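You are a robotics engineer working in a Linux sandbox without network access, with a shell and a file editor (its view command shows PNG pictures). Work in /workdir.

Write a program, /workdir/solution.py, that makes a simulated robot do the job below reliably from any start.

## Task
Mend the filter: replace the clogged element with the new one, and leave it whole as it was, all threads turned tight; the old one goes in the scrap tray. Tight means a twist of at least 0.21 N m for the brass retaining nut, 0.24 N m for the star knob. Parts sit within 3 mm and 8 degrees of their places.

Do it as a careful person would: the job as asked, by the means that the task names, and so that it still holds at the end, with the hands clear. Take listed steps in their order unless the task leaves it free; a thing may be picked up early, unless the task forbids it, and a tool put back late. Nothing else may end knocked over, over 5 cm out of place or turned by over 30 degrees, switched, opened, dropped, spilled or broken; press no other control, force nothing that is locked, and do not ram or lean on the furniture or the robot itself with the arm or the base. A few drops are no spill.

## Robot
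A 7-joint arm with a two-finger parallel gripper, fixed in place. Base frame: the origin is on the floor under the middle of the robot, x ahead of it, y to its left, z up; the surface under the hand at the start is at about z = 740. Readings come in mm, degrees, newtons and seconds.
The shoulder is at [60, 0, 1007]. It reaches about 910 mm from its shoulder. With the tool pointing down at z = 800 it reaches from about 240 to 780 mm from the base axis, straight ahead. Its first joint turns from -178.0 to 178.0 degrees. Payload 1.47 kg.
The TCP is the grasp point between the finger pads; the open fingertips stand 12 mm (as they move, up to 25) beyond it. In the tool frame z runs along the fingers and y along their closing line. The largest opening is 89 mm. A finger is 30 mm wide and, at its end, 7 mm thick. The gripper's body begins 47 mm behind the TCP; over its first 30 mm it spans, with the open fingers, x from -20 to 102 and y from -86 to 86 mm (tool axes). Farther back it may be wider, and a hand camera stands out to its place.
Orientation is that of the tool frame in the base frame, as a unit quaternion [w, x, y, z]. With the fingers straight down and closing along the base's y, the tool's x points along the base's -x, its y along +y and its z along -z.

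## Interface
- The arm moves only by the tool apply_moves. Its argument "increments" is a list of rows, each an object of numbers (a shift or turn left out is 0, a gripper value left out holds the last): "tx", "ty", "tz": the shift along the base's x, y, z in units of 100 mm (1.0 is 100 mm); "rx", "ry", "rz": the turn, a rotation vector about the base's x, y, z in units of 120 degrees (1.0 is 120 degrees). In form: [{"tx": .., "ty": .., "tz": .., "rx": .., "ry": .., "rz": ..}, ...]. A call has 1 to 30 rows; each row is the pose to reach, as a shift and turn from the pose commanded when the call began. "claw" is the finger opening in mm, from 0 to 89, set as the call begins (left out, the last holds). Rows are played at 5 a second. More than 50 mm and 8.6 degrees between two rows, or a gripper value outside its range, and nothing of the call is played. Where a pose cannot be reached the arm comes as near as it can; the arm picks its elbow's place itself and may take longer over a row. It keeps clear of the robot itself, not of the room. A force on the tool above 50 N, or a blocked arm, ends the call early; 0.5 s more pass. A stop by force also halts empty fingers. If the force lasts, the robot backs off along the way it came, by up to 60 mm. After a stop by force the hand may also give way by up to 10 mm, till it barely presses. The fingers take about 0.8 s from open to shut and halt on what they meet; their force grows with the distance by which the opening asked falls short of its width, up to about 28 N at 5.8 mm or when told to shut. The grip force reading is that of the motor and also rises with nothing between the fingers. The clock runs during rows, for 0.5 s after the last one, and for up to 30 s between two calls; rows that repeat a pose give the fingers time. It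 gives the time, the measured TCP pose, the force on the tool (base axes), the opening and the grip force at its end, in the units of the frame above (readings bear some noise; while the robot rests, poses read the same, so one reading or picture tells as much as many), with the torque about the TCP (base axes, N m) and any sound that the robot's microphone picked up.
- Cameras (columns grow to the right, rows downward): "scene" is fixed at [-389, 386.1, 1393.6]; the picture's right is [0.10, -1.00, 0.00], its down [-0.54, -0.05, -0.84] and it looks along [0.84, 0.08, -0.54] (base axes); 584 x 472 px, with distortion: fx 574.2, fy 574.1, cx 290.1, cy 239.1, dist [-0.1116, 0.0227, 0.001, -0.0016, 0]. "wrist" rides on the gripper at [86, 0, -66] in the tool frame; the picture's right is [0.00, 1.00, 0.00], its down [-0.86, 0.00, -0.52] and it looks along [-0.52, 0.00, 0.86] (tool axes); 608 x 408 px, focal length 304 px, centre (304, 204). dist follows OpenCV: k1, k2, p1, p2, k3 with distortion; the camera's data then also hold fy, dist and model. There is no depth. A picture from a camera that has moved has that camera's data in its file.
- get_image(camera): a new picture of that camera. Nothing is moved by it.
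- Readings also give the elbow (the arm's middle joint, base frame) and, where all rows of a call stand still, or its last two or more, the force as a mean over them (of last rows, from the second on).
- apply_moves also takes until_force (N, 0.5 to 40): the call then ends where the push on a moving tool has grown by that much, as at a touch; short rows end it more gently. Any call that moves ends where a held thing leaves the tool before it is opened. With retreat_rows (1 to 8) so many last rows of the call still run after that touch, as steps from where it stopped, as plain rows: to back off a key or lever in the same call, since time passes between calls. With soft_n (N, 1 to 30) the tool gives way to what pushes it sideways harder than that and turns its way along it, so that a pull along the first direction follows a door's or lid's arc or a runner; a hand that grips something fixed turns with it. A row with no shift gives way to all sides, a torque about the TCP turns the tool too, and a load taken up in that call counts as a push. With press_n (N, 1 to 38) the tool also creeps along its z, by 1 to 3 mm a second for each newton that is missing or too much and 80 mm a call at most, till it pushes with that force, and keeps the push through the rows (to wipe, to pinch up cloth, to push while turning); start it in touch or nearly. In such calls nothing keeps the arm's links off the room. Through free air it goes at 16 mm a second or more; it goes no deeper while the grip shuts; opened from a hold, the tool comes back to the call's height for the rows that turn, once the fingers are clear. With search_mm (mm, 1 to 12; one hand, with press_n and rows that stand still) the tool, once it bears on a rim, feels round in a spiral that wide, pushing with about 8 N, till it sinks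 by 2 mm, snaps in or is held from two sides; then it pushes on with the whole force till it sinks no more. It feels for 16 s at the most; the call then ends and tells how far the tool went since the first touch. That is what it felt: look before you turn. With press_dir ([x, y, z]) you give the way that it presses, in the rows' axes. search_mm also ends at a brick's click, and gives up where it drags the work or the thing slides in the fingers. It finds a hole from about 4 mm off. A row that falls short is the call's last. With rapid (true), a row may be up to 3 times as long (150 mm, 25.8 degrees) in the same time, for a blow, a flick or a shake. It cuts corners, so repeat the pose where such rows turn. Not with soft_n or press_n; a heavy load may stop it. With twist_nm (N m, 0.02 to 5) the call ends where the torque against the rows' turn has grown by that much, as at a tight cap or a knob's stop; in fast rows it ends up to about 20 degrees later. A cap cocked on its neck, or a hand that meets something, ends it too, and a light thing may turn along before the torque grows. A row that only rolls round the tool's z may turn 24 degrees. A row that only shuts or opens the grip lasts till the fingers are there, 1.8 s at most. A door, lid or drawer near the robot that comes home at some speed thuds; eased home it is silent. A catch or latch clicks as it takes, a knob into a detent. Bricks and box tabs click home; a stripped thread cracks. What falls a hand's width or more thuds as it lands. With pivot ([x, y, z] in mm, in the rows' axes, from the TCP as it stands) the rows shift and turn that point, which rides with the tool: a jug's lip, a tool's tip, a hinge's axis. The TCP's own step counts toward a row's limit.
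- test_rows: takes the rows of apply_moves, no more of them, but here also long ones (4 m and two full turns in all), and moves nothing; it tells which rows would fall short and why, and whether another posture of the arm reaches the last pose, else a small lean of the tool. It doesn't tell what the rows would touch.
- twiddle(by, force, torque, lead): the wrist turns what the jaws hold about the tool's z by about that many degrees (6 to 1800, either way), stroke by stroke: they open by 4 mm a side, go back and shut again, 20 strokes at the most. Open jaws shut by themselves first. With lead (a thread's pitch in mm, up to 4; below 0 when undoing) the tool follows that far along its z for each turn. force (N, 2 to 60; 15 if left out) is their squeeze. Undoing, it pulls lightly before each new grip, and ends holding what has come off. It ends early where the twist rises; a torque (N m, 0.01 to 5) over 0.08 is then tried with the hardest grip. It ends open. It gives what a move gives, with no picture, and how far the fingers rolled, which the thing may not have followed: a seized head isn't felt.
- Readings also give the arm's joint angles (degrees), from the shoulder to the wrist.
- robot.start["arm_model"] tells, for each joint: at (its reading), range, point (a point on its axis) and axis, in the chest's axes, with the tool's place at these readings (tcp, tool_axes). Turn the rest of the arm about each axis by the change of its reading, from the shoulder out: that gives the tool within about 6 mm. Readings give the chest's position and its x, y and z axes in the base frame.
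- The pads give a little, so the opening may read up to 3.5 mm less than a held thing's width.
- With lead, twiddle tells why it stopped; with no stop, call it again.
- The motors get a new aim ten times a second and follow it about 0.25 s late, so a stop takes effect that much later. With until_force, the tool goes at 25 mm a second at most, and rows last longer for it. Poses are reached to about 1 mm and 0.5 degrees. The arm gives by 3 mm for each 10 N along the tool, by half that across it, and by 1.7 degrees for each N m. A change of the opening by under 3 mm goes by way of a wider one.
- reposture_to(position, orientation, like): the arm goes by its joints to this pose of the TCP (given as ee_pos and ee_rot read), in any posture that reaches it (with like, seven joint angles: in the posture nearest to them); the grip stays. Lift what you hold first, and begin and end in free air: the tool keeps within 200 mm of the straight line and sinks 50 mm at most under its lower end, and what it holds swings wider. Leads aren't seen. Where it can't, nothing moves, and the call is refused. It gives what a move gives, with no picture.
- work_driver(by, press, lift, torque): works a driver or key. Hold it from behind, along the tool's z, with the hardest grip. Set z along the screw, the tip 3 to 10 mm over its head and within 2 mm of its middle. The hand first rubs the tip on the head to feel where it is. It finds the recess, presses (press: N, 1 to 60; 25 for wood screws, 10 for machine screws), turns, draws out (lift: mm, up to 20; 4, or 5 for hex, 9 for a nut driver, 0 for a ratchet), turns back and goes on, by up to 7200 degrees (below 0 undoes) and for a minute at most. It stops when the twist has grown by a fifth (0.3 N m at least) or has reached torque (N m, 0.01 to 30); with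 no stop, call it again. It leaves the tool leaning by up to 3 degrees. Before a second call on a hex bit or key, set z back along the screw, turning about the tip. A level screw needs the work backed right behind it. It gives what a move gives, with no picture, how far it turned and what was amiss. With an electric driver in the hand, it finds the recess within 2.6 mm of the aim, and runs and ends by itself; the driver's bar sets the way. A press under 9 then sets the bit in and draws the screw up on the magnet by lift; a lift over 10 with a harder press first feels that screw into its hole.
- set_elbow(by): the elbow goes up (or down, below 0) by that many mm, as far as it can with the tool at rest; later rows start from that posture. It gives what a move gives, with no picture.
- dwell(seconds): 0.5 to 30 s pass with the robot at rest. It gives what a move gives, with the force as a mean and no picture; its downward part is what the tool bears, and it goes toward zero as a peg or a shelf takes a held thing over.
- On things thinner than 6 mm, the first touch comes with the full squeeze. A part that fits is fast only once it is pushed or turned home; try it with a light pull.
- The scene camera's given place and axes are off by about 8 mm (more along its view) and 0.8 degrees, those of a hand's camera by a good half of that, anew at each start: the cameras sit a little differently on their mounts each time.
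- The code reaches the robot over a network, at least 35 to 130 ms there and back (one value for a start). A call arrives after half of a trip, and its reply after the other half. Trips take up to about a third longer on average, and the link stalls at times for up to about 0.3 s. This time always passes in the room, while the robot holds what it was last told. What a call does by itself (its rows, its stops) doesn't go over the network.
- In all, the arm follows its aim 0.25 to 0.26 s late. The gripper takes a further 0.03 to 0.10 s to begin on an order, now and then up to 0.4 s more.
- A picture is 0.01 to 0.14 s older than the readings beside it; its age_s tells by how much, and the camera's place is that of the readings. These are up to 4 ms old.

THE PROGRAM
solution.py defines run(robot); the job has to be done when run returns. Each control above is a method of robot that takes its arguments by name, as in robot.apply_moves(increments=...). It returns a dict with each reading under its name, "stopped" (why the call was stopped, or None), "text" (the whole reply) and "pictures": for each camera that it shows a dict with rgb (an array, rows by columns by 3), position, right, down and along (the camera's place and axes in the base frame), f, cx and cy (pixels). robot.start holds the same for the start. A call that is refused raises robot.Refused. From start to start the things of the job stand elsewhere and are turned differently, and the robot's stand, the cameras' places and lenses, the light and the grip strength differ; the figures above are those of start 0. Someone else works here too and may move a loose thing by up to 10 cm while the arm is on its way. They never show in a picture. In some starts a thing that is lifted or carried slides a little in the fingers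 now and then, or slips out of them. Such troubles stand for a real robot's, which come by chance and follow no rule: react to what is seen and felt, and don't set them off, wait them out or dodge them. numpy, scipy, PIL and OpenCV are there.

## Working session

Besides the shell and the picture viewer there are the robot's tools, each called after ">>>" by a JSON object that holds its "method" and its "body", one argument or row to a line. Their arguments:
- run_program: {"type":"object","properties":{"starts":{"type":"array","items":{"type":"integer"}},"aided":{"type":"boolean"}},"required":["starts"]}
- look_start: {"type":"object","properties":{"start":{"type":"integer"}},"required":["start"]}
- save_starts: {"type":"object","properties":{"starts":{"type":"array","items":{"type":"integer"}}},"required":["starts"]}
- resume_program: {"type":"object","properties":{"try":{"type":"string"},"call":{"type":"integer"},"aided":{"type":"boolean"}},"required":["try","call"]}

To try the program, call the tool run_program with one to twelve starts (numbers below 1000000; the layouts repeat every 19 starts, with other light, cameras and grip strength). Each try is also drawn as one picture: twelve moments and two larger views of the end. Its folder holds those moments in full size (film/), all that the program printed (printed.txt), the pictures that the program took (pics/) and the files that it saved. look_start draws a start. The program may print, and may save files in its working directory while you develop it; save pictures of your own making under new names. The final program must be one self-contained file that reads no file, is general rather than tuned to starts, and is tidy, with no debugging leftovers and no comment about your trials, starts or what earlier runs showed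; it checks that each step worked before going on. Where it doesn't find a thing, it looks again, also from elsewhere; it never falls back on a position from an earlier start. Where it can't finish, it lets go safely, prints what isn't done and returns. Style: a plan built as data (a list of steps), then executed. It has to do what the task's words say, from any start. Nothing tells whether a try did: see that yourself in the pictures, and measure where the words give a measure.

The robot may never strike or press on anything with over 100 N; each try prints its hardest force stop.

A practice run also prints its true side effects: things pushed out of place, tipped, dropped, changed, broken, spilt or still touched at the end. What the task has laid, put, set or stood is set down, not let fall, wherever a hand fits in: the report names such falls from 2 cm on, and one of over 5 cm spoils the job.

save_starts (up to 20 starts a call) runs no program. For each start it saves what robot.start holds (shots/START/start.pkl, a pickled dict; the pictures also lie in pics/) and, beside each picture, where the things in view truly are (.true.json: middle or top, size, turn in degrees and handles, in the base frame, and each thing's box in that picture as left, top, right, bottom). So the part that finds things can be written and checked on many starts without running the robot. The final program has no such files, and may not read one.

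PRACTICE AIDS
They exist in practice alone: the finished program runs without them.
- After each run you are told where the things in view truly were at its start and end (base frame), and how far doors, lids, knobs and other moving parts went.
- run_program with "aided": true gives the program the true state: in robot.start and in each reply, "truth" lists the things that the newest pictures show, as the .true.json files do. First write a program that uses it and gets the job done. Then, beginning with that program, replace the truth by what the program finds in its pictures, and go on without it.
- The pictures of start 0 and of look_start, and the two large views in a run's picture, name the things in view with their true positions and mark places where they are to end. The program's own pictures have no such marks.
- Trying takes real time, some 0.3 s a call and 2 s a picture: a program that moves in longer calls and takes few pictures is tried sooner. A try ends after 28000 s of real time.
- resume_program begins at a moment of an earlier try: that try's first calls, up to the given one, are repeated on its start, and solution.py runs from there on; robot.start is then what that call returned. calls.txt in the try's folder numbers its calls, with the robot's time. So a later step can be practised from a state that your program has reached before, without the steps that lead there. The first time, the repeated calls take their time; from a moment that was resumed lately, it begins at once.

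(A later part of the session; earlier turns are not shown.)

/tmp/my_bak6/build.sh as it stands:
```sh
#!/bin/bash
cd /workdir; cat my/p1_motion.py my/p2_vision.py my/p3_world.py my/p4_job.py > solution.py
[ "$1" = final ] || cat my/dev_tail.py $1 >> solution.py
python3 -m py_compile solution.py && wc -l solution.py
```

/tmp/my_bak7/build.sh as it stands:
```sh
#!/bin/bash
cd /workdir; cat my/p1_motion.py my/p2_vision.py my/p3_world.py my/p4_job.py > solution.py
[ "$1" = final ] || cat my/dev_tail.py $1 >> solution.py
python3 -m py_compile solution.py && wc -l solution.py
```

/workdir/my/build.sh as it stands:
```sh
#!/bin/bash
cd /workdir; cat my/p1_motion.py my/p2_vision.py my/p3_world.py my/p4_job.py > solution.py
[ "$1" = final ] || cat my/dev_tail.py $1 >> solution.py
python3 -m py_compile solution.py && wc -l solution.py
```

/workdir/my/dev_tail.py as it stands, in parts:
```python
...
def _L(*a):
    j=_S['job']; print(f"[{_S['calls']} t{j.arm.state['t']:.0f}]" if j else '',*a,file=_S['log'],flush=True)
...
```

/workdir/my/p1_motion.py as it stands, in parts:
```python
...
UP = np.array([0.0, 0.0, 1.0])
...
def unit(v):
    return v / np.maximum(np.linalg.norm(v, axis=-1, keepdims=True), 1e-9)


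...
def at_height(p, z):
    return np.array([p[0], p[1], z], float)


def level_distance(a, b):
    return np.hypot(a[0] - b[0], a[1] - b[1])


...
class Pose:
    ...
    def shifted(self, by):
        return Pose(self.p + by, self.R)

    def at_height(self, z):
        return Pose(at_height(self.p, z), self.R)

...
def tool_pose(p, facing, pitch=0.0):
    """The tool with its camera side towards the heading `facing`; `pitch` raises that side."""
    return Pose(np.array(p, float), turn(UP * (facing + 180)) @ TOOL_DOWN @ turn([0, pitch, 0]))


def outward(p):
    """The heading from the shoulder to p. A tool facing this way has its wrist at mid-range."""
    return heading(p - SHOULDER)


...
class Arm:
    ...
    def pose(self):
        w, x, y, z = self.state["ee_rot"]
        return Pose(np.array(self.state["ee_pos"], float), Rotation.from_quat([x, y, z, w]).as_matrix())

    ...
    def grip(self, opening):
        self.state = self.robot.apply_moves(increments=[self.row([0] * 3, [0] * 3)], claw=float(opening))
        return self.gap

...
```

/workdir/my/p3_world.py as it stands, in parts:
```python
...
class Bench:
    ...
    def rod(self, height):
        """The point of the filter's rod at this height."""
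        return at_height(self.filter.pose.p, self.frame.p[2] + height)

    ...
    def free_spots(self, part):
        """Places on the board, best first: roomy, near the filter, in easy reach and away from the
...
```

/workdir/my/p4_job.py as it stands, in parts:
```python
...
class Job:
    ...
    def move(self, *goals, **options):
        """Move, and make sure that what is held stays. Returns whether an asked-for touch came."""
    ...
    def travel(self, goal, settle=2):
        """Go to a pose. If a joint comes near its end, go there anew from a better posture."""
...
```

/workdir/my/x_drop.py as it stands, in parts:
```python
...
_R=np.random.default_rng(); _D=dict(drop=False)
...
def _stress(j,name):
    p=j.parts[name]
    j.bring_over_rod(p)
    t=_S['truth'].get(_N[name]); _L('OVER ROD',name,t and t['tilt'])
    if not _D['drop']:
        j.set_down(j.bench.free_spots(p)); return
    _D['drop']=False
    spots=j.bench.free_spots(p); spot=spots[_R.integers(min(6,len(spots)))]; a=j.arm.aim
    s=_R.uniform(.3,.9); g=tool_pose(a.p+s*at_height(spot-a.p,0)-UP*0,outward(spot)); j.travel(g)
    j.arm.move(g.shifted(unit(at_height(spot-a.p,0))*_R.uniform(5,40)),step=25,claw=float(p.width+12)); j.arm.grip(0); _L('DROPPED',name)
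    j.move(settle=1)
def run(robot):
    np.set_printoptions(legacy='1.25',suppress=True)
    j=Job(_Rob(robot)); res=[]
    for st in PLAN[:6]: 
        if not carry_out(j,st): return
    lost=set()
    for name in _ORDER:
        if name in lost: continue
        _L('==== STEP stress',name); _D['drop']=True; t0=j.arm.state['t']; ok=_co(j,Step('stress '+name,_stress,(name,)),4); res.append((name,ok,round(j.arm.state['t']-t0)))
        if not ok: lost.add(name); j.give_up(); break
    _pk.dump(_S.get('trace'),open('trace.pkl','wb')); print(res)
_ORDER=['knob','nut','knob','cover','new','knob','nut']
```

```bash
cd /workdir; python3 - <<'E'
s=open('my/x_drop.py').read()
a=s.index("    spots=j.bench.free_spots(p); spot=spots[_R"); b=s.index("    j.move(settle=1)")
s=s[:a]+'''    spots=j.bench.free_spots(p); spot=spots[_R.integers(min(8,len(spots)))]; j.steep=bool(_R.integers(2))
    aims=[j.bench.tray.pose.p,j.bench.rod(0)]+[q.pose.p for q in j.parts.values() if q.pose is not None and q is not p]
    to=unit(at_height(min(aims,key=lambda q:level_distance(q,spot)*_R.uniform(.6,1.4))-spot,0))
    g=tool_pose(spot+UP*(p.height+_R.uniform(70,130)),outward(spot),_R.uniform(-10,25)); j.travel(g)
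    j.arm.move(g.shifted(to*_R.uniform(15,40)),step=40,claw=float(p.width+12)); j.arm.grip(0); _L('DROPPED',name,'steep',j.steep)
'''+s[b:]
s=s.replace("_ORDER=['knob','nut','knob','cover','new','knob','nut']","_ORDER=['nut','knob','nut','new','nut','knob','cover','nut']").replace("(name,)),4)","(name,)),5)")
open('my/x_drop2.py','w').write(s)
E
my/build.sh my/x_drop2.py
```

```text
1759 solution.py
```

>>> {"method": "run_program", "body": {
  "starts": [2004,1008,1013,1011],
  "aided": true
}}

```text
start 2004: the program ran to its end; ended at 888 s after 449 calls; force stops 0; side effects: none; picture: runs/029_start2004/film.png
truly, at the start (base frame, mm): element middle [253.0, 735.0, 786.0], turned -61.0 degrees; filter cover middle [276.0, 488.0, 835.0], turned -45.0 degrees; star knob middle [276.0, 488.0, 891.0], turned -45.0 degrees; scrap tray top [481.0, 417.0, 762.0], turned -45.0 degrees; scrap tray middle [481.0, 417.0, 773.0], turned -45.0 degrees
truly, at the end (base frame, mm): element middle [253.0, 735.0, 786.0], turned -61.0 degrees; filter cover middle [385.0, 563.0, 803.0], turned -120.0 degrees; brass retaining nut middle [348.0, 379.0, 766.0], turned -172.0 degrees; star knob middle [183.0, 608.0, 769.0], turned 43.0 degrees; clogged element middle [481.0, 417.0, 790.0], turned -140.0 degrees; scrap tray top [481.0, 417.0, 762.0], turned -45.0 degrees; filter head middle [276.0, 488.0, 829.0], turned -45.0 degrees; scrap tray middle [481.0, 417.0, 773.0], turned -45.0 degrees; filter kit board middle [290.0, 502.0, 749.0], turned -45.0 degrees; filter leaflet middle [608.0, 704.0, 873.0], turned -43.0 degrees
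stress nut: the retaining nut slipped out of the fingers
stress knob: the star knob slipped out of the fingers
stress nut: the retaining nut slipped out of the fingers
stress nut: the arm falls short of its goal
stress nut: the arm falls short of its goal
stress nut: the arm falls short of its goal
stress nut: the retaining nut slipped out of the fingers
[('nut', True, 97), ('knob', True, 96), ('nut', False, 285)]

start 1008: the program ran to its end; ended at 1812 s after 932 calls; force stops 0; side effects: none; picture: runs/029_start1008/film.png
truly, at the start (base frame, mm): element middle [502.0, 439.0, 786.0], turned 24.0 degrees; filter cover middle [440.0, 200.0, 835.0], turned -90.0 degrees; star knob middle [440.0, 200.0, 891.0], turned -90.0 degrees; scrap tray top [535.0, 5.0, 762.0], turned -90.0 degrees; scrap tray middle [535.0, 5.0, 773.0], turned -90.0 degrees; filter head middle [440.0, 200.0, 829.0], turned -90.0 degrees
truly, at the end (base frame, mm): element middle [458.0, 426.0, 786.0], turned 92.0 degrees; filter cover middle [571.0, 151.0, 803.0], turned 123.0 degrees; brass retaining nut middle [459.0, 326.0, 766.0], turned -122.0 degrees; star knob middle [569.0, 301.0, 769.0], turned 174.0 degrees; clogged element middle [535.0, 5.0, 790.0], turned -180.0 degrees; filter head middle [440.0, 200.0, 829.0], turned -90.0 degrees; filter kit board middle [460.0, 200.0, 749.0], turned -90.0 degrees; knurled collet nut middle [540.0, 580.0, 752.0], turned 90.0 degrees; knurled collet nut middle [606.0, 580.0, 752.0], turned 90.0 degrees; scrap tray middle [535.0, 5.0, 773.0], turned -90.0 degrees; knurled collet nut middle [672.0, 580.0, 752.0], turned 90.0 degrees; knurled collet nut middle [738.0, 580.0, 752.0], turned 90.0 degrees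; filter leaflet middle [814.0, 125.0, 873.0], turned -100.0 degrees; green banded chamfer mill middle [703.0, 649.0, 781.0], turned -90.0 degrees; knurled collet nut middle [804.0, 580.0, 752.0], turned 90.0 degrees
stress nut: the retaining nut slipped out of the fingers
stress knob: the star knob slipped out of the fingers
stress nut: the retaining nut slipped out of the fingers
stress new: the new element slipped out of the fingers
stress nut: the retaining nut slipped out of the fingers
stress knob: the star knob slipped out of the fingers
stress cover: the cover slipped out of the fingers
stress cover: the cover slipped out of the fingers
stress nut: the retaining nut slipped out of the fingers
stress nut: the retaining nut slipped out of the fingers
stress nut: the retaining nut slipped out of the fingers
[('nut', True, 177), ('knob', True, 334), ('nut', True, 79), ('new', True, 123), ('nut', True, 173), ('knob', True, 192), ('cover', True, 186), ('nut', True, 163)]

start 1013: the program ran to its end; ended at 1490 s after 803 calls; force stops 0; side effects: none; picture: runs/029_start1013/film.png
truly, at the start (base frame, mm): element middle [279.0, 569.0, 786.0], turned -94.0 degrees; filter cover middle [240.0, 453.0, 835.0], turned -45.0 degrees; star knob middle [240.0, 453.0, 891.0], turned -45.0 degrees; scrap tray top [445.0, 382.0, 762.0], turned -45.0 degrees; scrap tray middle [445.0, 382.0, 773.0], turned -45.0 degrees; filter head middle [240.0, 453.0, 829.0], turned -45.0 degrees; filter kit board middle [255.0, 467.0, 749.0], turned -45.0 degrees
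truly, at the end (base frame, mm): element middle [281.0, 565.0, 786.0], turned -99.0 degrees; filter cover middle [370.0, 477.0, 803.0], turned 78.0 degrees; brass retaining nut middle [313.0, 347.0, 766.0], turned 179.0 degrees; star knob middle [162.0, 579.0, 772.0], turned 98.0 degrees; clogged element middle [448.0, 384.0, 790.0], turned -138.0 degrees; filter head middle [240.0, 452.0, 829.0], turned -45.0 degrees; scrap tray middle [448.0, 384.0, 773.0], turned -47.0 degrees; filter kit board middle [255.0, 467.0, 749.0], turned -45.0 degrees; filter leaflet middle [474.0, 716.0, 873.0], turned -26.0 degrees
stress nut: the retaining nut slipped out of the fingers
stress knob: the star knob slipped out of the fingers
stress nut: the retaining nut slipped out of the fingers
stress new: the new element slipped out of the fingers
stress nut: the retaining nut slipped out of the fingers
stress nut: the retaining nut slipped out of the fingers
stress knob: the star knob slipped out of the fingers
stress cover: the cover slipped out of the fingers
stress nut: the retaining nut slipped out of the fingers
[('nut', True, 180), ('knob', True, 190), ('nut', True, 83), ('new', True, 84), ('nut', True, 126), ('knob', True, 89), ('cover', True, 143), ('nut', True, 208)]

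start 1011: the program ran to its end; ended at 911 s after 506 calls; force stops 0; side effects: none; picture: runs/029_start1011/film.png
truly, at the start (base frame, mm): element middle [537.0, 148.0, 786.0], turned -90.0 degrees; filter cover middle [440.0, 100.0, 835.0], turned -90.0 degrees; star knob middle [440.0, 100.0, 891.0], turned -90.0 degrees; scrap tray top [535.0, -95.0, 762.0], turned -90.0 degrees; knurled collet nut middle [540.0, 480.0, 752.0], turned 90.0 degrees; filter head middle [440.0, 100.0, 829.0], turned -90.0 degrees; white banded end mill middle [559.0, 549.0, 781.0], turned -90.0 degrees; knurled collet nut middle [606.0, 480.0, 752.0], turned 90.0 degrees; filter kit board middle [460.0, 100.0, 749.0], turned -90.0 degrees; yellow banded spot drill middle [607.0, 549.0, 781.0], turned -90.0 degrees
truly, at the end (base frame, mm): element middle [570.0, 150.0, 786.0], turned -85.0 degrees; filter cover middle [548.0, 325.0, 803.0], turned -146.0 degrees; brass retaining nut middle [417.0, 300.0, 766.0], turned -97.0 degrees; star knob middle [461.0, 225.0, 769.0], turned 14.0 degrees; clogged element middle [536.0, -96.0, 790.0], turned 169.0 degrees; scrap tray top [535.0, -95.0, 762.0], turned -90.0 degrees; filter head middle [440.0, 100.0, 829.0], turned -90.0 degrees; filter kit board middle [460.0, 100.0, 749.0], turned -90.0 degrees
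stress nut: the retaining nut slipped out of the fingers
stress knob: the star knob slipped out of the fingers
stress nut: the retaining nut slipped out of the fingers
stress new: the new element slipped out of the fingers
stress nut: the retaining nut slipped out of the fingers
stress nut: the arm falls short of its goal
stress nut: the arm falls short of its goal
stress nut: the arm falls short of its goal
stress nut: the arm falls short of its goal
[('nut', True, 84), ('knob', True, 144), ('nut', True, 85), ('new', True, 84), ('nut', False, 131)]
```

```bash
cd /workdir; ls; ls my; ls runs | tail -20; md5sum solution.py /tmp/final_v2.py
```

```text
__pycache__
my
pics
runs
shots
solution.py
start0
an1.py
an2.py
an3.py
build.sh
c1.log
c1.pkl
c2.pkl
c3.pkl
cal.pkl
cand.py
close.pkl
col.py
dev_tail.py
devlib.py
ed.py
lg.sh
m_scene0.png
m_scene1.png
m_wrist0.png
m_wrist1.png
mock.py
mont.py
p1_motion.py
p2_vision.py
p3_world.py
p4_job.py
reg.py
rlib.py
sheet.png
show.py
show2.py
st.sh
summ.py
sv.py
t1.py
t10.py
t11.py
t12.py
t13.py
t14.py
t15.py
t16.py
t17.py
t18.py
t19.py
t2.py
t20.py
t21.py
t22.py
t23.py
t24.py
t25.py
t26.py
t27.py
t28.py
t29.py
t3.py
t30.py
t4.py
t5.py
t6.py
t7.py
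t8.py
t9.py
tlib.py
tr.py
ulib.py
v.png
v1.png
x_drop.py
x_drop2.py
zoom.py
027_start1024
027_start1025
027_start1028
027_start1029
028_start2002
028_start2003
028_start2004
028_start2005
028_start2006
028_start2007
028_start2008
028_start2009
028_start2010
028_start2011
028_start2012
028_start2013
029_start1008
029_start1011
029_start1013
029_start2004
8e565ba6136eb0d104ed2097c8c4fef1  solution.py
6ce3a1823987f5f815d55a1fd7c304f0  /tmp/final_v2.py
```

```bash
cd /workdir; cat my/p1_motion.py
```

```text
"""Change the element of the coolant filter.

The steps are listed in PLAN at the end of this file. Things are located by fitting models of them
to the hand camera's pictures; seats and threads are found by touch and by the wrist's torque.
All lengths are in mm and all angles in degrees, in the robot's base frame unless said otherwise.
"""
from contextlib import suppress
from copy import copy
from dataclasses import dataclass
from itertools import chain, islice, product

import cv2
import numpy as np
from scipy.spatial.transform import Rotation

# ---------------------------------------------------------------------------------------------
# Geometry
# ---------------------------------------------------------------------------------------------

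UP = np.array([0.0, 0.0, 1.0])
TOOL_DOWN = np.diag([-1.0, 1.0, -1.0])
SHOULDER = np.array([60.0, 0.0, 1007.0])


class Trouble(Exception):
    """A step could not be done."""


class OutOfReach(Trouble):
    """The arm fell short of a pose."""


def unit(v):
    return v / np.maximum(np.linalg.norm(v, axis=-1, keepdims=True), 1e-9)


def turn(vector):
    """The rotation matrix of a rotation vector."""
    return Rotation.from_rotvec(np.array(vector, float), degrees=True).as_matrix()


def turn_vector(matrix):
    return Rotation.from_matrix(matrix).as_rotvec(degrees=True)


def swing(a, b):
    """The shortest rotation, as a vector, that takes direction a to direction b."""
    cross = np.cross(a, b)
    return unit(cross) * np.degrees(np.arctan2(np.linalg.norm(cross), a @ b))


def angle_between(a, b):
    return np.degrees(np.arccos(np.clip(a @ b, -1, 1)))


def turned(a, b):
    """The angle between two poses."""
    return np.linalg.norm(turn_vector(a.R @ b.R.T))


def heading(v):
    return np.degrees(np.arctan2(v[1], v[0]))


def direction(angle):
    return np.array([np.cos(np.radians(angle)), np.sin(np.radians(angle)), 0.0])


def wrap(angle):
    return (angle + 180) % 360 - 180


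def at_height(p, z):
    return np.array([p[0], p[1], z], float)


def level_distance(a, b):
    return np.hypot(a[0] - b[0], a[1] - b[1])


@dataclass
class Pose:
    """A position and a rotation matrix; many poses at once have shapes (n, 1, 3) and (n, 3, 3)."""
    p: np.ndarray
    R: np.ndarray

    @staticmethod
    def of(vector):
        """From six numbers, or rows of six: a shift and a rotation vector."""
        vector = np.asarray(vector, float)
        return Pose(vector[:3] if vector.ndim == 1 else vector[:, None, :3], turn(vector[..., 3:]))

    def __getitem__(self, i):
        return Pose(self.p[i, 0] if np.isscalar(i) else self.p[i], self.R[i])

    def __matmul__(self, other):
        return Pose(self.to_world(np.array(other.p, ndmin=self.R.ndim - 1)), self.R @ other.R)

    def inverse(self):
        return Pose(-self.p @ self.R, self.R.swapaxes(-1, -2))

    def to_world(self, points):
        return points @ self.R.swapaxes(-1, -2) + self.p

    def to_local(self, points):
        return (points - self.p) @ self.R

    def shifted(self, by):
        return Pose(self.p + by, self.R)

    def at_height(self, z):
        return Pose(at_height(self.p, z), self.R)

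    def backed(self, by):
        return self.shifted(-by * self.axis)

    @property
    def axis(self):
        return self.R[..., 2]


def tool_pose(p, facing, pitch=0.0):
    """The tool with its camera side towards the heading `facing`; `pitch` raises that side."""
    return Pose(np.array(p, float), turn(UP * (facing + 180)) @ TOOL_DOWN @ turn([0, pitch, 0]))


def outward(p):
    """The heading from the shoulder to p. A tool facing this way has its wrist at mid-range."""
    return heading(p - SHOULDER)


def attitude(pose, wrist=0.0):
    """A tool's orientation as (facing, lean about x, lean about y), with the facing unwrapped
    to the value that puts the last joint nearest to `wrist`."""
    lean = swing(-UP, pose.axis)
    middle = outward(pose.p) - wrist
    facing = middle + wrap(heading(turn(-lean) @ pose.R[:, 0]) - middle)
    return np.array([facing, lean[0], lean[1]])


def wrist_angle(pose):
    return outward(pose.p) - attitude(pose)[0]


def wrist_centre(pose):
    flange = pose.p - 247 * pose.axis
    away = flange - SHOULDER - 150 * UP
    return flange - 76 * unit(away - (away @ pose.axis) * pose.axis)


def stretch(pose):
    return np.linalg.norm(wrist_centre(pose) - SHOULDER)


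def within_reach(pose):
    return 250 < stretch(pose) < 628 and abs(wrist_angle(pose)) < 125


def fingertip(gap):
    """How far the fingertips stand beyond the TCP."""
    return 25 - 13 * (gap / 89) ** 2.2


def fingertips(gap):
    """The two ends of the fingertips' edge, midway between the fingers."""
    return np.array([(x, 0, fingertip(gap)) for x in (-15, 15)])


def finger_hulls(gap):
    tip = fingertip(gap) + 1
    return [np.array([(x, side * (gap / 2 + y), z) for x in (-15.5, 15.5)
                      for y, z in ((-0.5, tip), (8, tip), (-0.5, tip - 60), (26, tip - 60))]) for side in (-1, 1)]


def hand_spheres(gaps):
    """Spheres (x, y, z, radius) in the tool's frame that stand for the hand at these openings."""
    spheres = [(x, side * (gap / 2 + y), fingertip(gap) - back, radius) for gap in gaps for side in (-1, 1)
               for x in (-15, 0, 15) for y, back, radius in ((0, 0, 0), (7, 0, 0), (0, 12, 0), (7, 12, 1), (7, 26, 5))]
    spheres += [(0, side * (max(gaps) * share + y), z, 16) for side in (-1, 1)
                for share, y, z in ((0.5, 12, -25), (0.3, 44, -52))]
    spheres += [(x, y, -62, 15) for x in (-15, 15) for y in (-28, 0, 28)]
    spheres += [(-44, 0, -76, 21), (-44, 0, -106, 21), (55, 0, -75, 16), (88, 0, -64, 20)]
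    return np.array(spheres + [(0, 0, z, 47) for z in (-100, -140, -180, -240)], float)


def forearm_spheres(pose):
    """Spheres in the base frame along the forearm, with the elbow up."""
    wrist = wrist_centre(pose)
    span, inward = stretch(pose), unit(SHOULDER - wrist)
    along = np.clip((351 ** 2 - 298 ** 2 + span ** 2) / (2 * span), -350, 350)
    to_elbow = along * inward + np.sqrt(351 ** 2 - along ** 2) * unit(UP - inward[2] * inward)
    return np.array([[*(wrist + s * to_elbow), 62] for s in (0, 0.15, 0.3, 0.5)])


# ---------------------------------------------------------------------------------------------
# The arm
# ---------------------------------------------------------------------------------------------

class Arm:
    """Moves to absolute poses. Rows count from the commanded pose, so that is kept in `aim`."""

    def __init__(self, robot):
        self.robot = robot
        self.state = robot.start
        self.reset_aim()

    @property
    def pose(self):
        w, x, y, z = self.state["ee_rot"]
        return Pose(np.array(self.state["ee_pos"], float), Rotation.from_quat([x, y, z, w]).as_matrix())

    @property
    def gap(self):
        return self.state["finger_gap"]

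    @property
    def force(self):
        return np.array(self.state.get("mean force", self.state["ft_force"]), float)

    @property
    def twist(self):
        return self.state["wrist_torque"][2]

    @property
    def fell_short(self):
        return "out of reach" in self.state["text"]

    @property
    def wound_up(self):
        """Whether the first and third joints, which can turn against each other, have drifted apart."""
        return abs(self.state["joint angles"][2]) > 50

    @property
    def joint_room(self):
        """How near the nearest joint is to the end of its range."""
        ends = np.array(self.robot.start["arm_model"]["range"])
        return abs(ends.T - self.state["joint angles"]).min()

    def rows(self, poses):
        return [self.row(q.p - self.aim.p, turn_vector(q.R @ self.aim.R.T)) for q in poses]

    @staticmethod
    def row(shift, rotation):
        values = np.concatenate([np.asarray(shift) / 100, np.asarray(rotation) / 120])
        return dict(zip(("tx", "ty", "tz", "rx", "ry", "rz"), map(float, values)))

    def path(self, goals, step):
        """Poses, one a row, along straight legs through the goals; each leg eases in and out."""
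        p, a = self.aim.p, attitude(self.aim, self.state["joint angles"][6])
        poses = []
        for goal in goals:
            b = attitude(goal)
            angle = np.hypot(b[0] - a[0], np.linalg.norm(b[1:] - a[1:]))
            size = max(np.linalg.norm(goal.p - p) / step, angle / 7.5)
            n = int(np.ceil(size)) + (2 if size > 1 and step > 10 else 0)
            i = np.arange(n) + 0.5
            pace = np.minimum(1, np.minimum(i, n - i) / 2) if step > 10 else np.ones(n)
            for s in np.cumsum(pace) / max(pace.sum(), 1e-9):
                facing, *lean = a + s * (b - a)
                poses.append(Pose(p + s * (goal.p - p), turn([*lean, 0]) @ tool_pose(p, facing).R))
            p, a = goal.p, b
        return poses

    def move(self, *goals, step=40.0, settle=0, **options):
        """Go through the goals. Returns why the move was stopped, or None."""
        poses = self.path(goals, step)
        poses += [poses[-1] if poses else self.aim] * max(settle, 0 if poses else 1)
        while poses:
            n = 1
            while n < min(30, len(poses)) and turned(poses[n], self.aim) < 165:
                n += 1
            batch, poses = poses[:n], poses[n:]
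            self.state = self.robot.apply_moves(increments=self.rows(batch), **options)
            if self.state["stopped"]:
                self.recover_aim([self.aim] + batch)
                return self.state["stopped"]
            if self.fell_short:
                self.reset_aim()
                return None
            self.aim = batch[-1]
        if "press_n" in options:
            self.reset_aim()
        elif settle >= 2:
            self.correct_aim()
        return None

    def reset_aim(self):
        self.aim, self.aim_samples = self.pose, 1

    def recover_aim(self, poses):
        """After a stop the aim lies on the rows' line if the reply says so, else at the tool."""
        here = self.pose
        if "row's line" not in self.state["stopped"]:
            self.reset_aim()
            return
        marks = []
        for a, b in zip(poses, poses[1:]):
            leg = b.p - a.p
            s = np.clip((here.p - a.p) @ leg / max(leg @ leg, 1e-9), 0, 1)
            marks.append(Pose(a.p + s * leg, turn(s * turn_vector(b.R @ a.R.T)) @ a.R))
        self.aim = min(marks, key=lambda q: np.linalg.norm(q.p - here.p) + turned(q, here))

    def correct_aim(self):
        """At rest in free air the tool scatters about the commanded pose: average that in."""
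        here = self.pose
        if np.linalg.norm(self.force[:2]) > 2.5:
            return
        self.aim_samples = min(self.aim_samples + 1, 6)
        gain = 1.0 if np.linalg.norm(here.p - self.aim.p) > 5 else 1 / self.aim_samples
        self.aim = Pose(self.aim.p + gain * (here.p - self.aim.p),
                        turn(gain * turn_vector(here.R @ self.aim.R.T)) @ self.aim.R)

    def grip(self, opening):
        self.state = self.robot.apply_moves(increments=[self.row([0] * 3, [0] * 3)], claw=float(opening))
        return self.gap

    def roll(self, angle, rise=0.0, pace=22.0, **options):
        """Turn about the tool's own axis, anticlockwise from above, by `pace` degrees a row."""
        n = int(np.ceil(abs(angle) / pace))
        vector = -self.aim.axis * angle
        self.state = self.robot.apply_moves(
            increments=[self.row(UP * rise * s, vector * s) for s in np.arange(1, n + 1) / n], **options)
        if self.state["stopped"] or self.fell_short or "press_n" in options:
            self.reset_aim()
        else:
            self.aim = Pose(self.aim.p + UP * rise, turn(vector) @ self.aim.R)
        return self.state["stopped"]

    def straighten(self, pose):
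        """Go by the joints to a pose in free air, in the posture with the elbow on top."""
        x, y, z, w = Rotation.from_matrix(pose.R).as_quat()
        like = [outward(pose.p), 0, 0, 95, 0, 85, wrist_angle(pose)]
        self.state = self.robot.reposture_to(position=pose.p.tolist(), orientation=[w, x, y, z],
                                             like=[float(angle) for angle in like])
        self.reset_aim()
```

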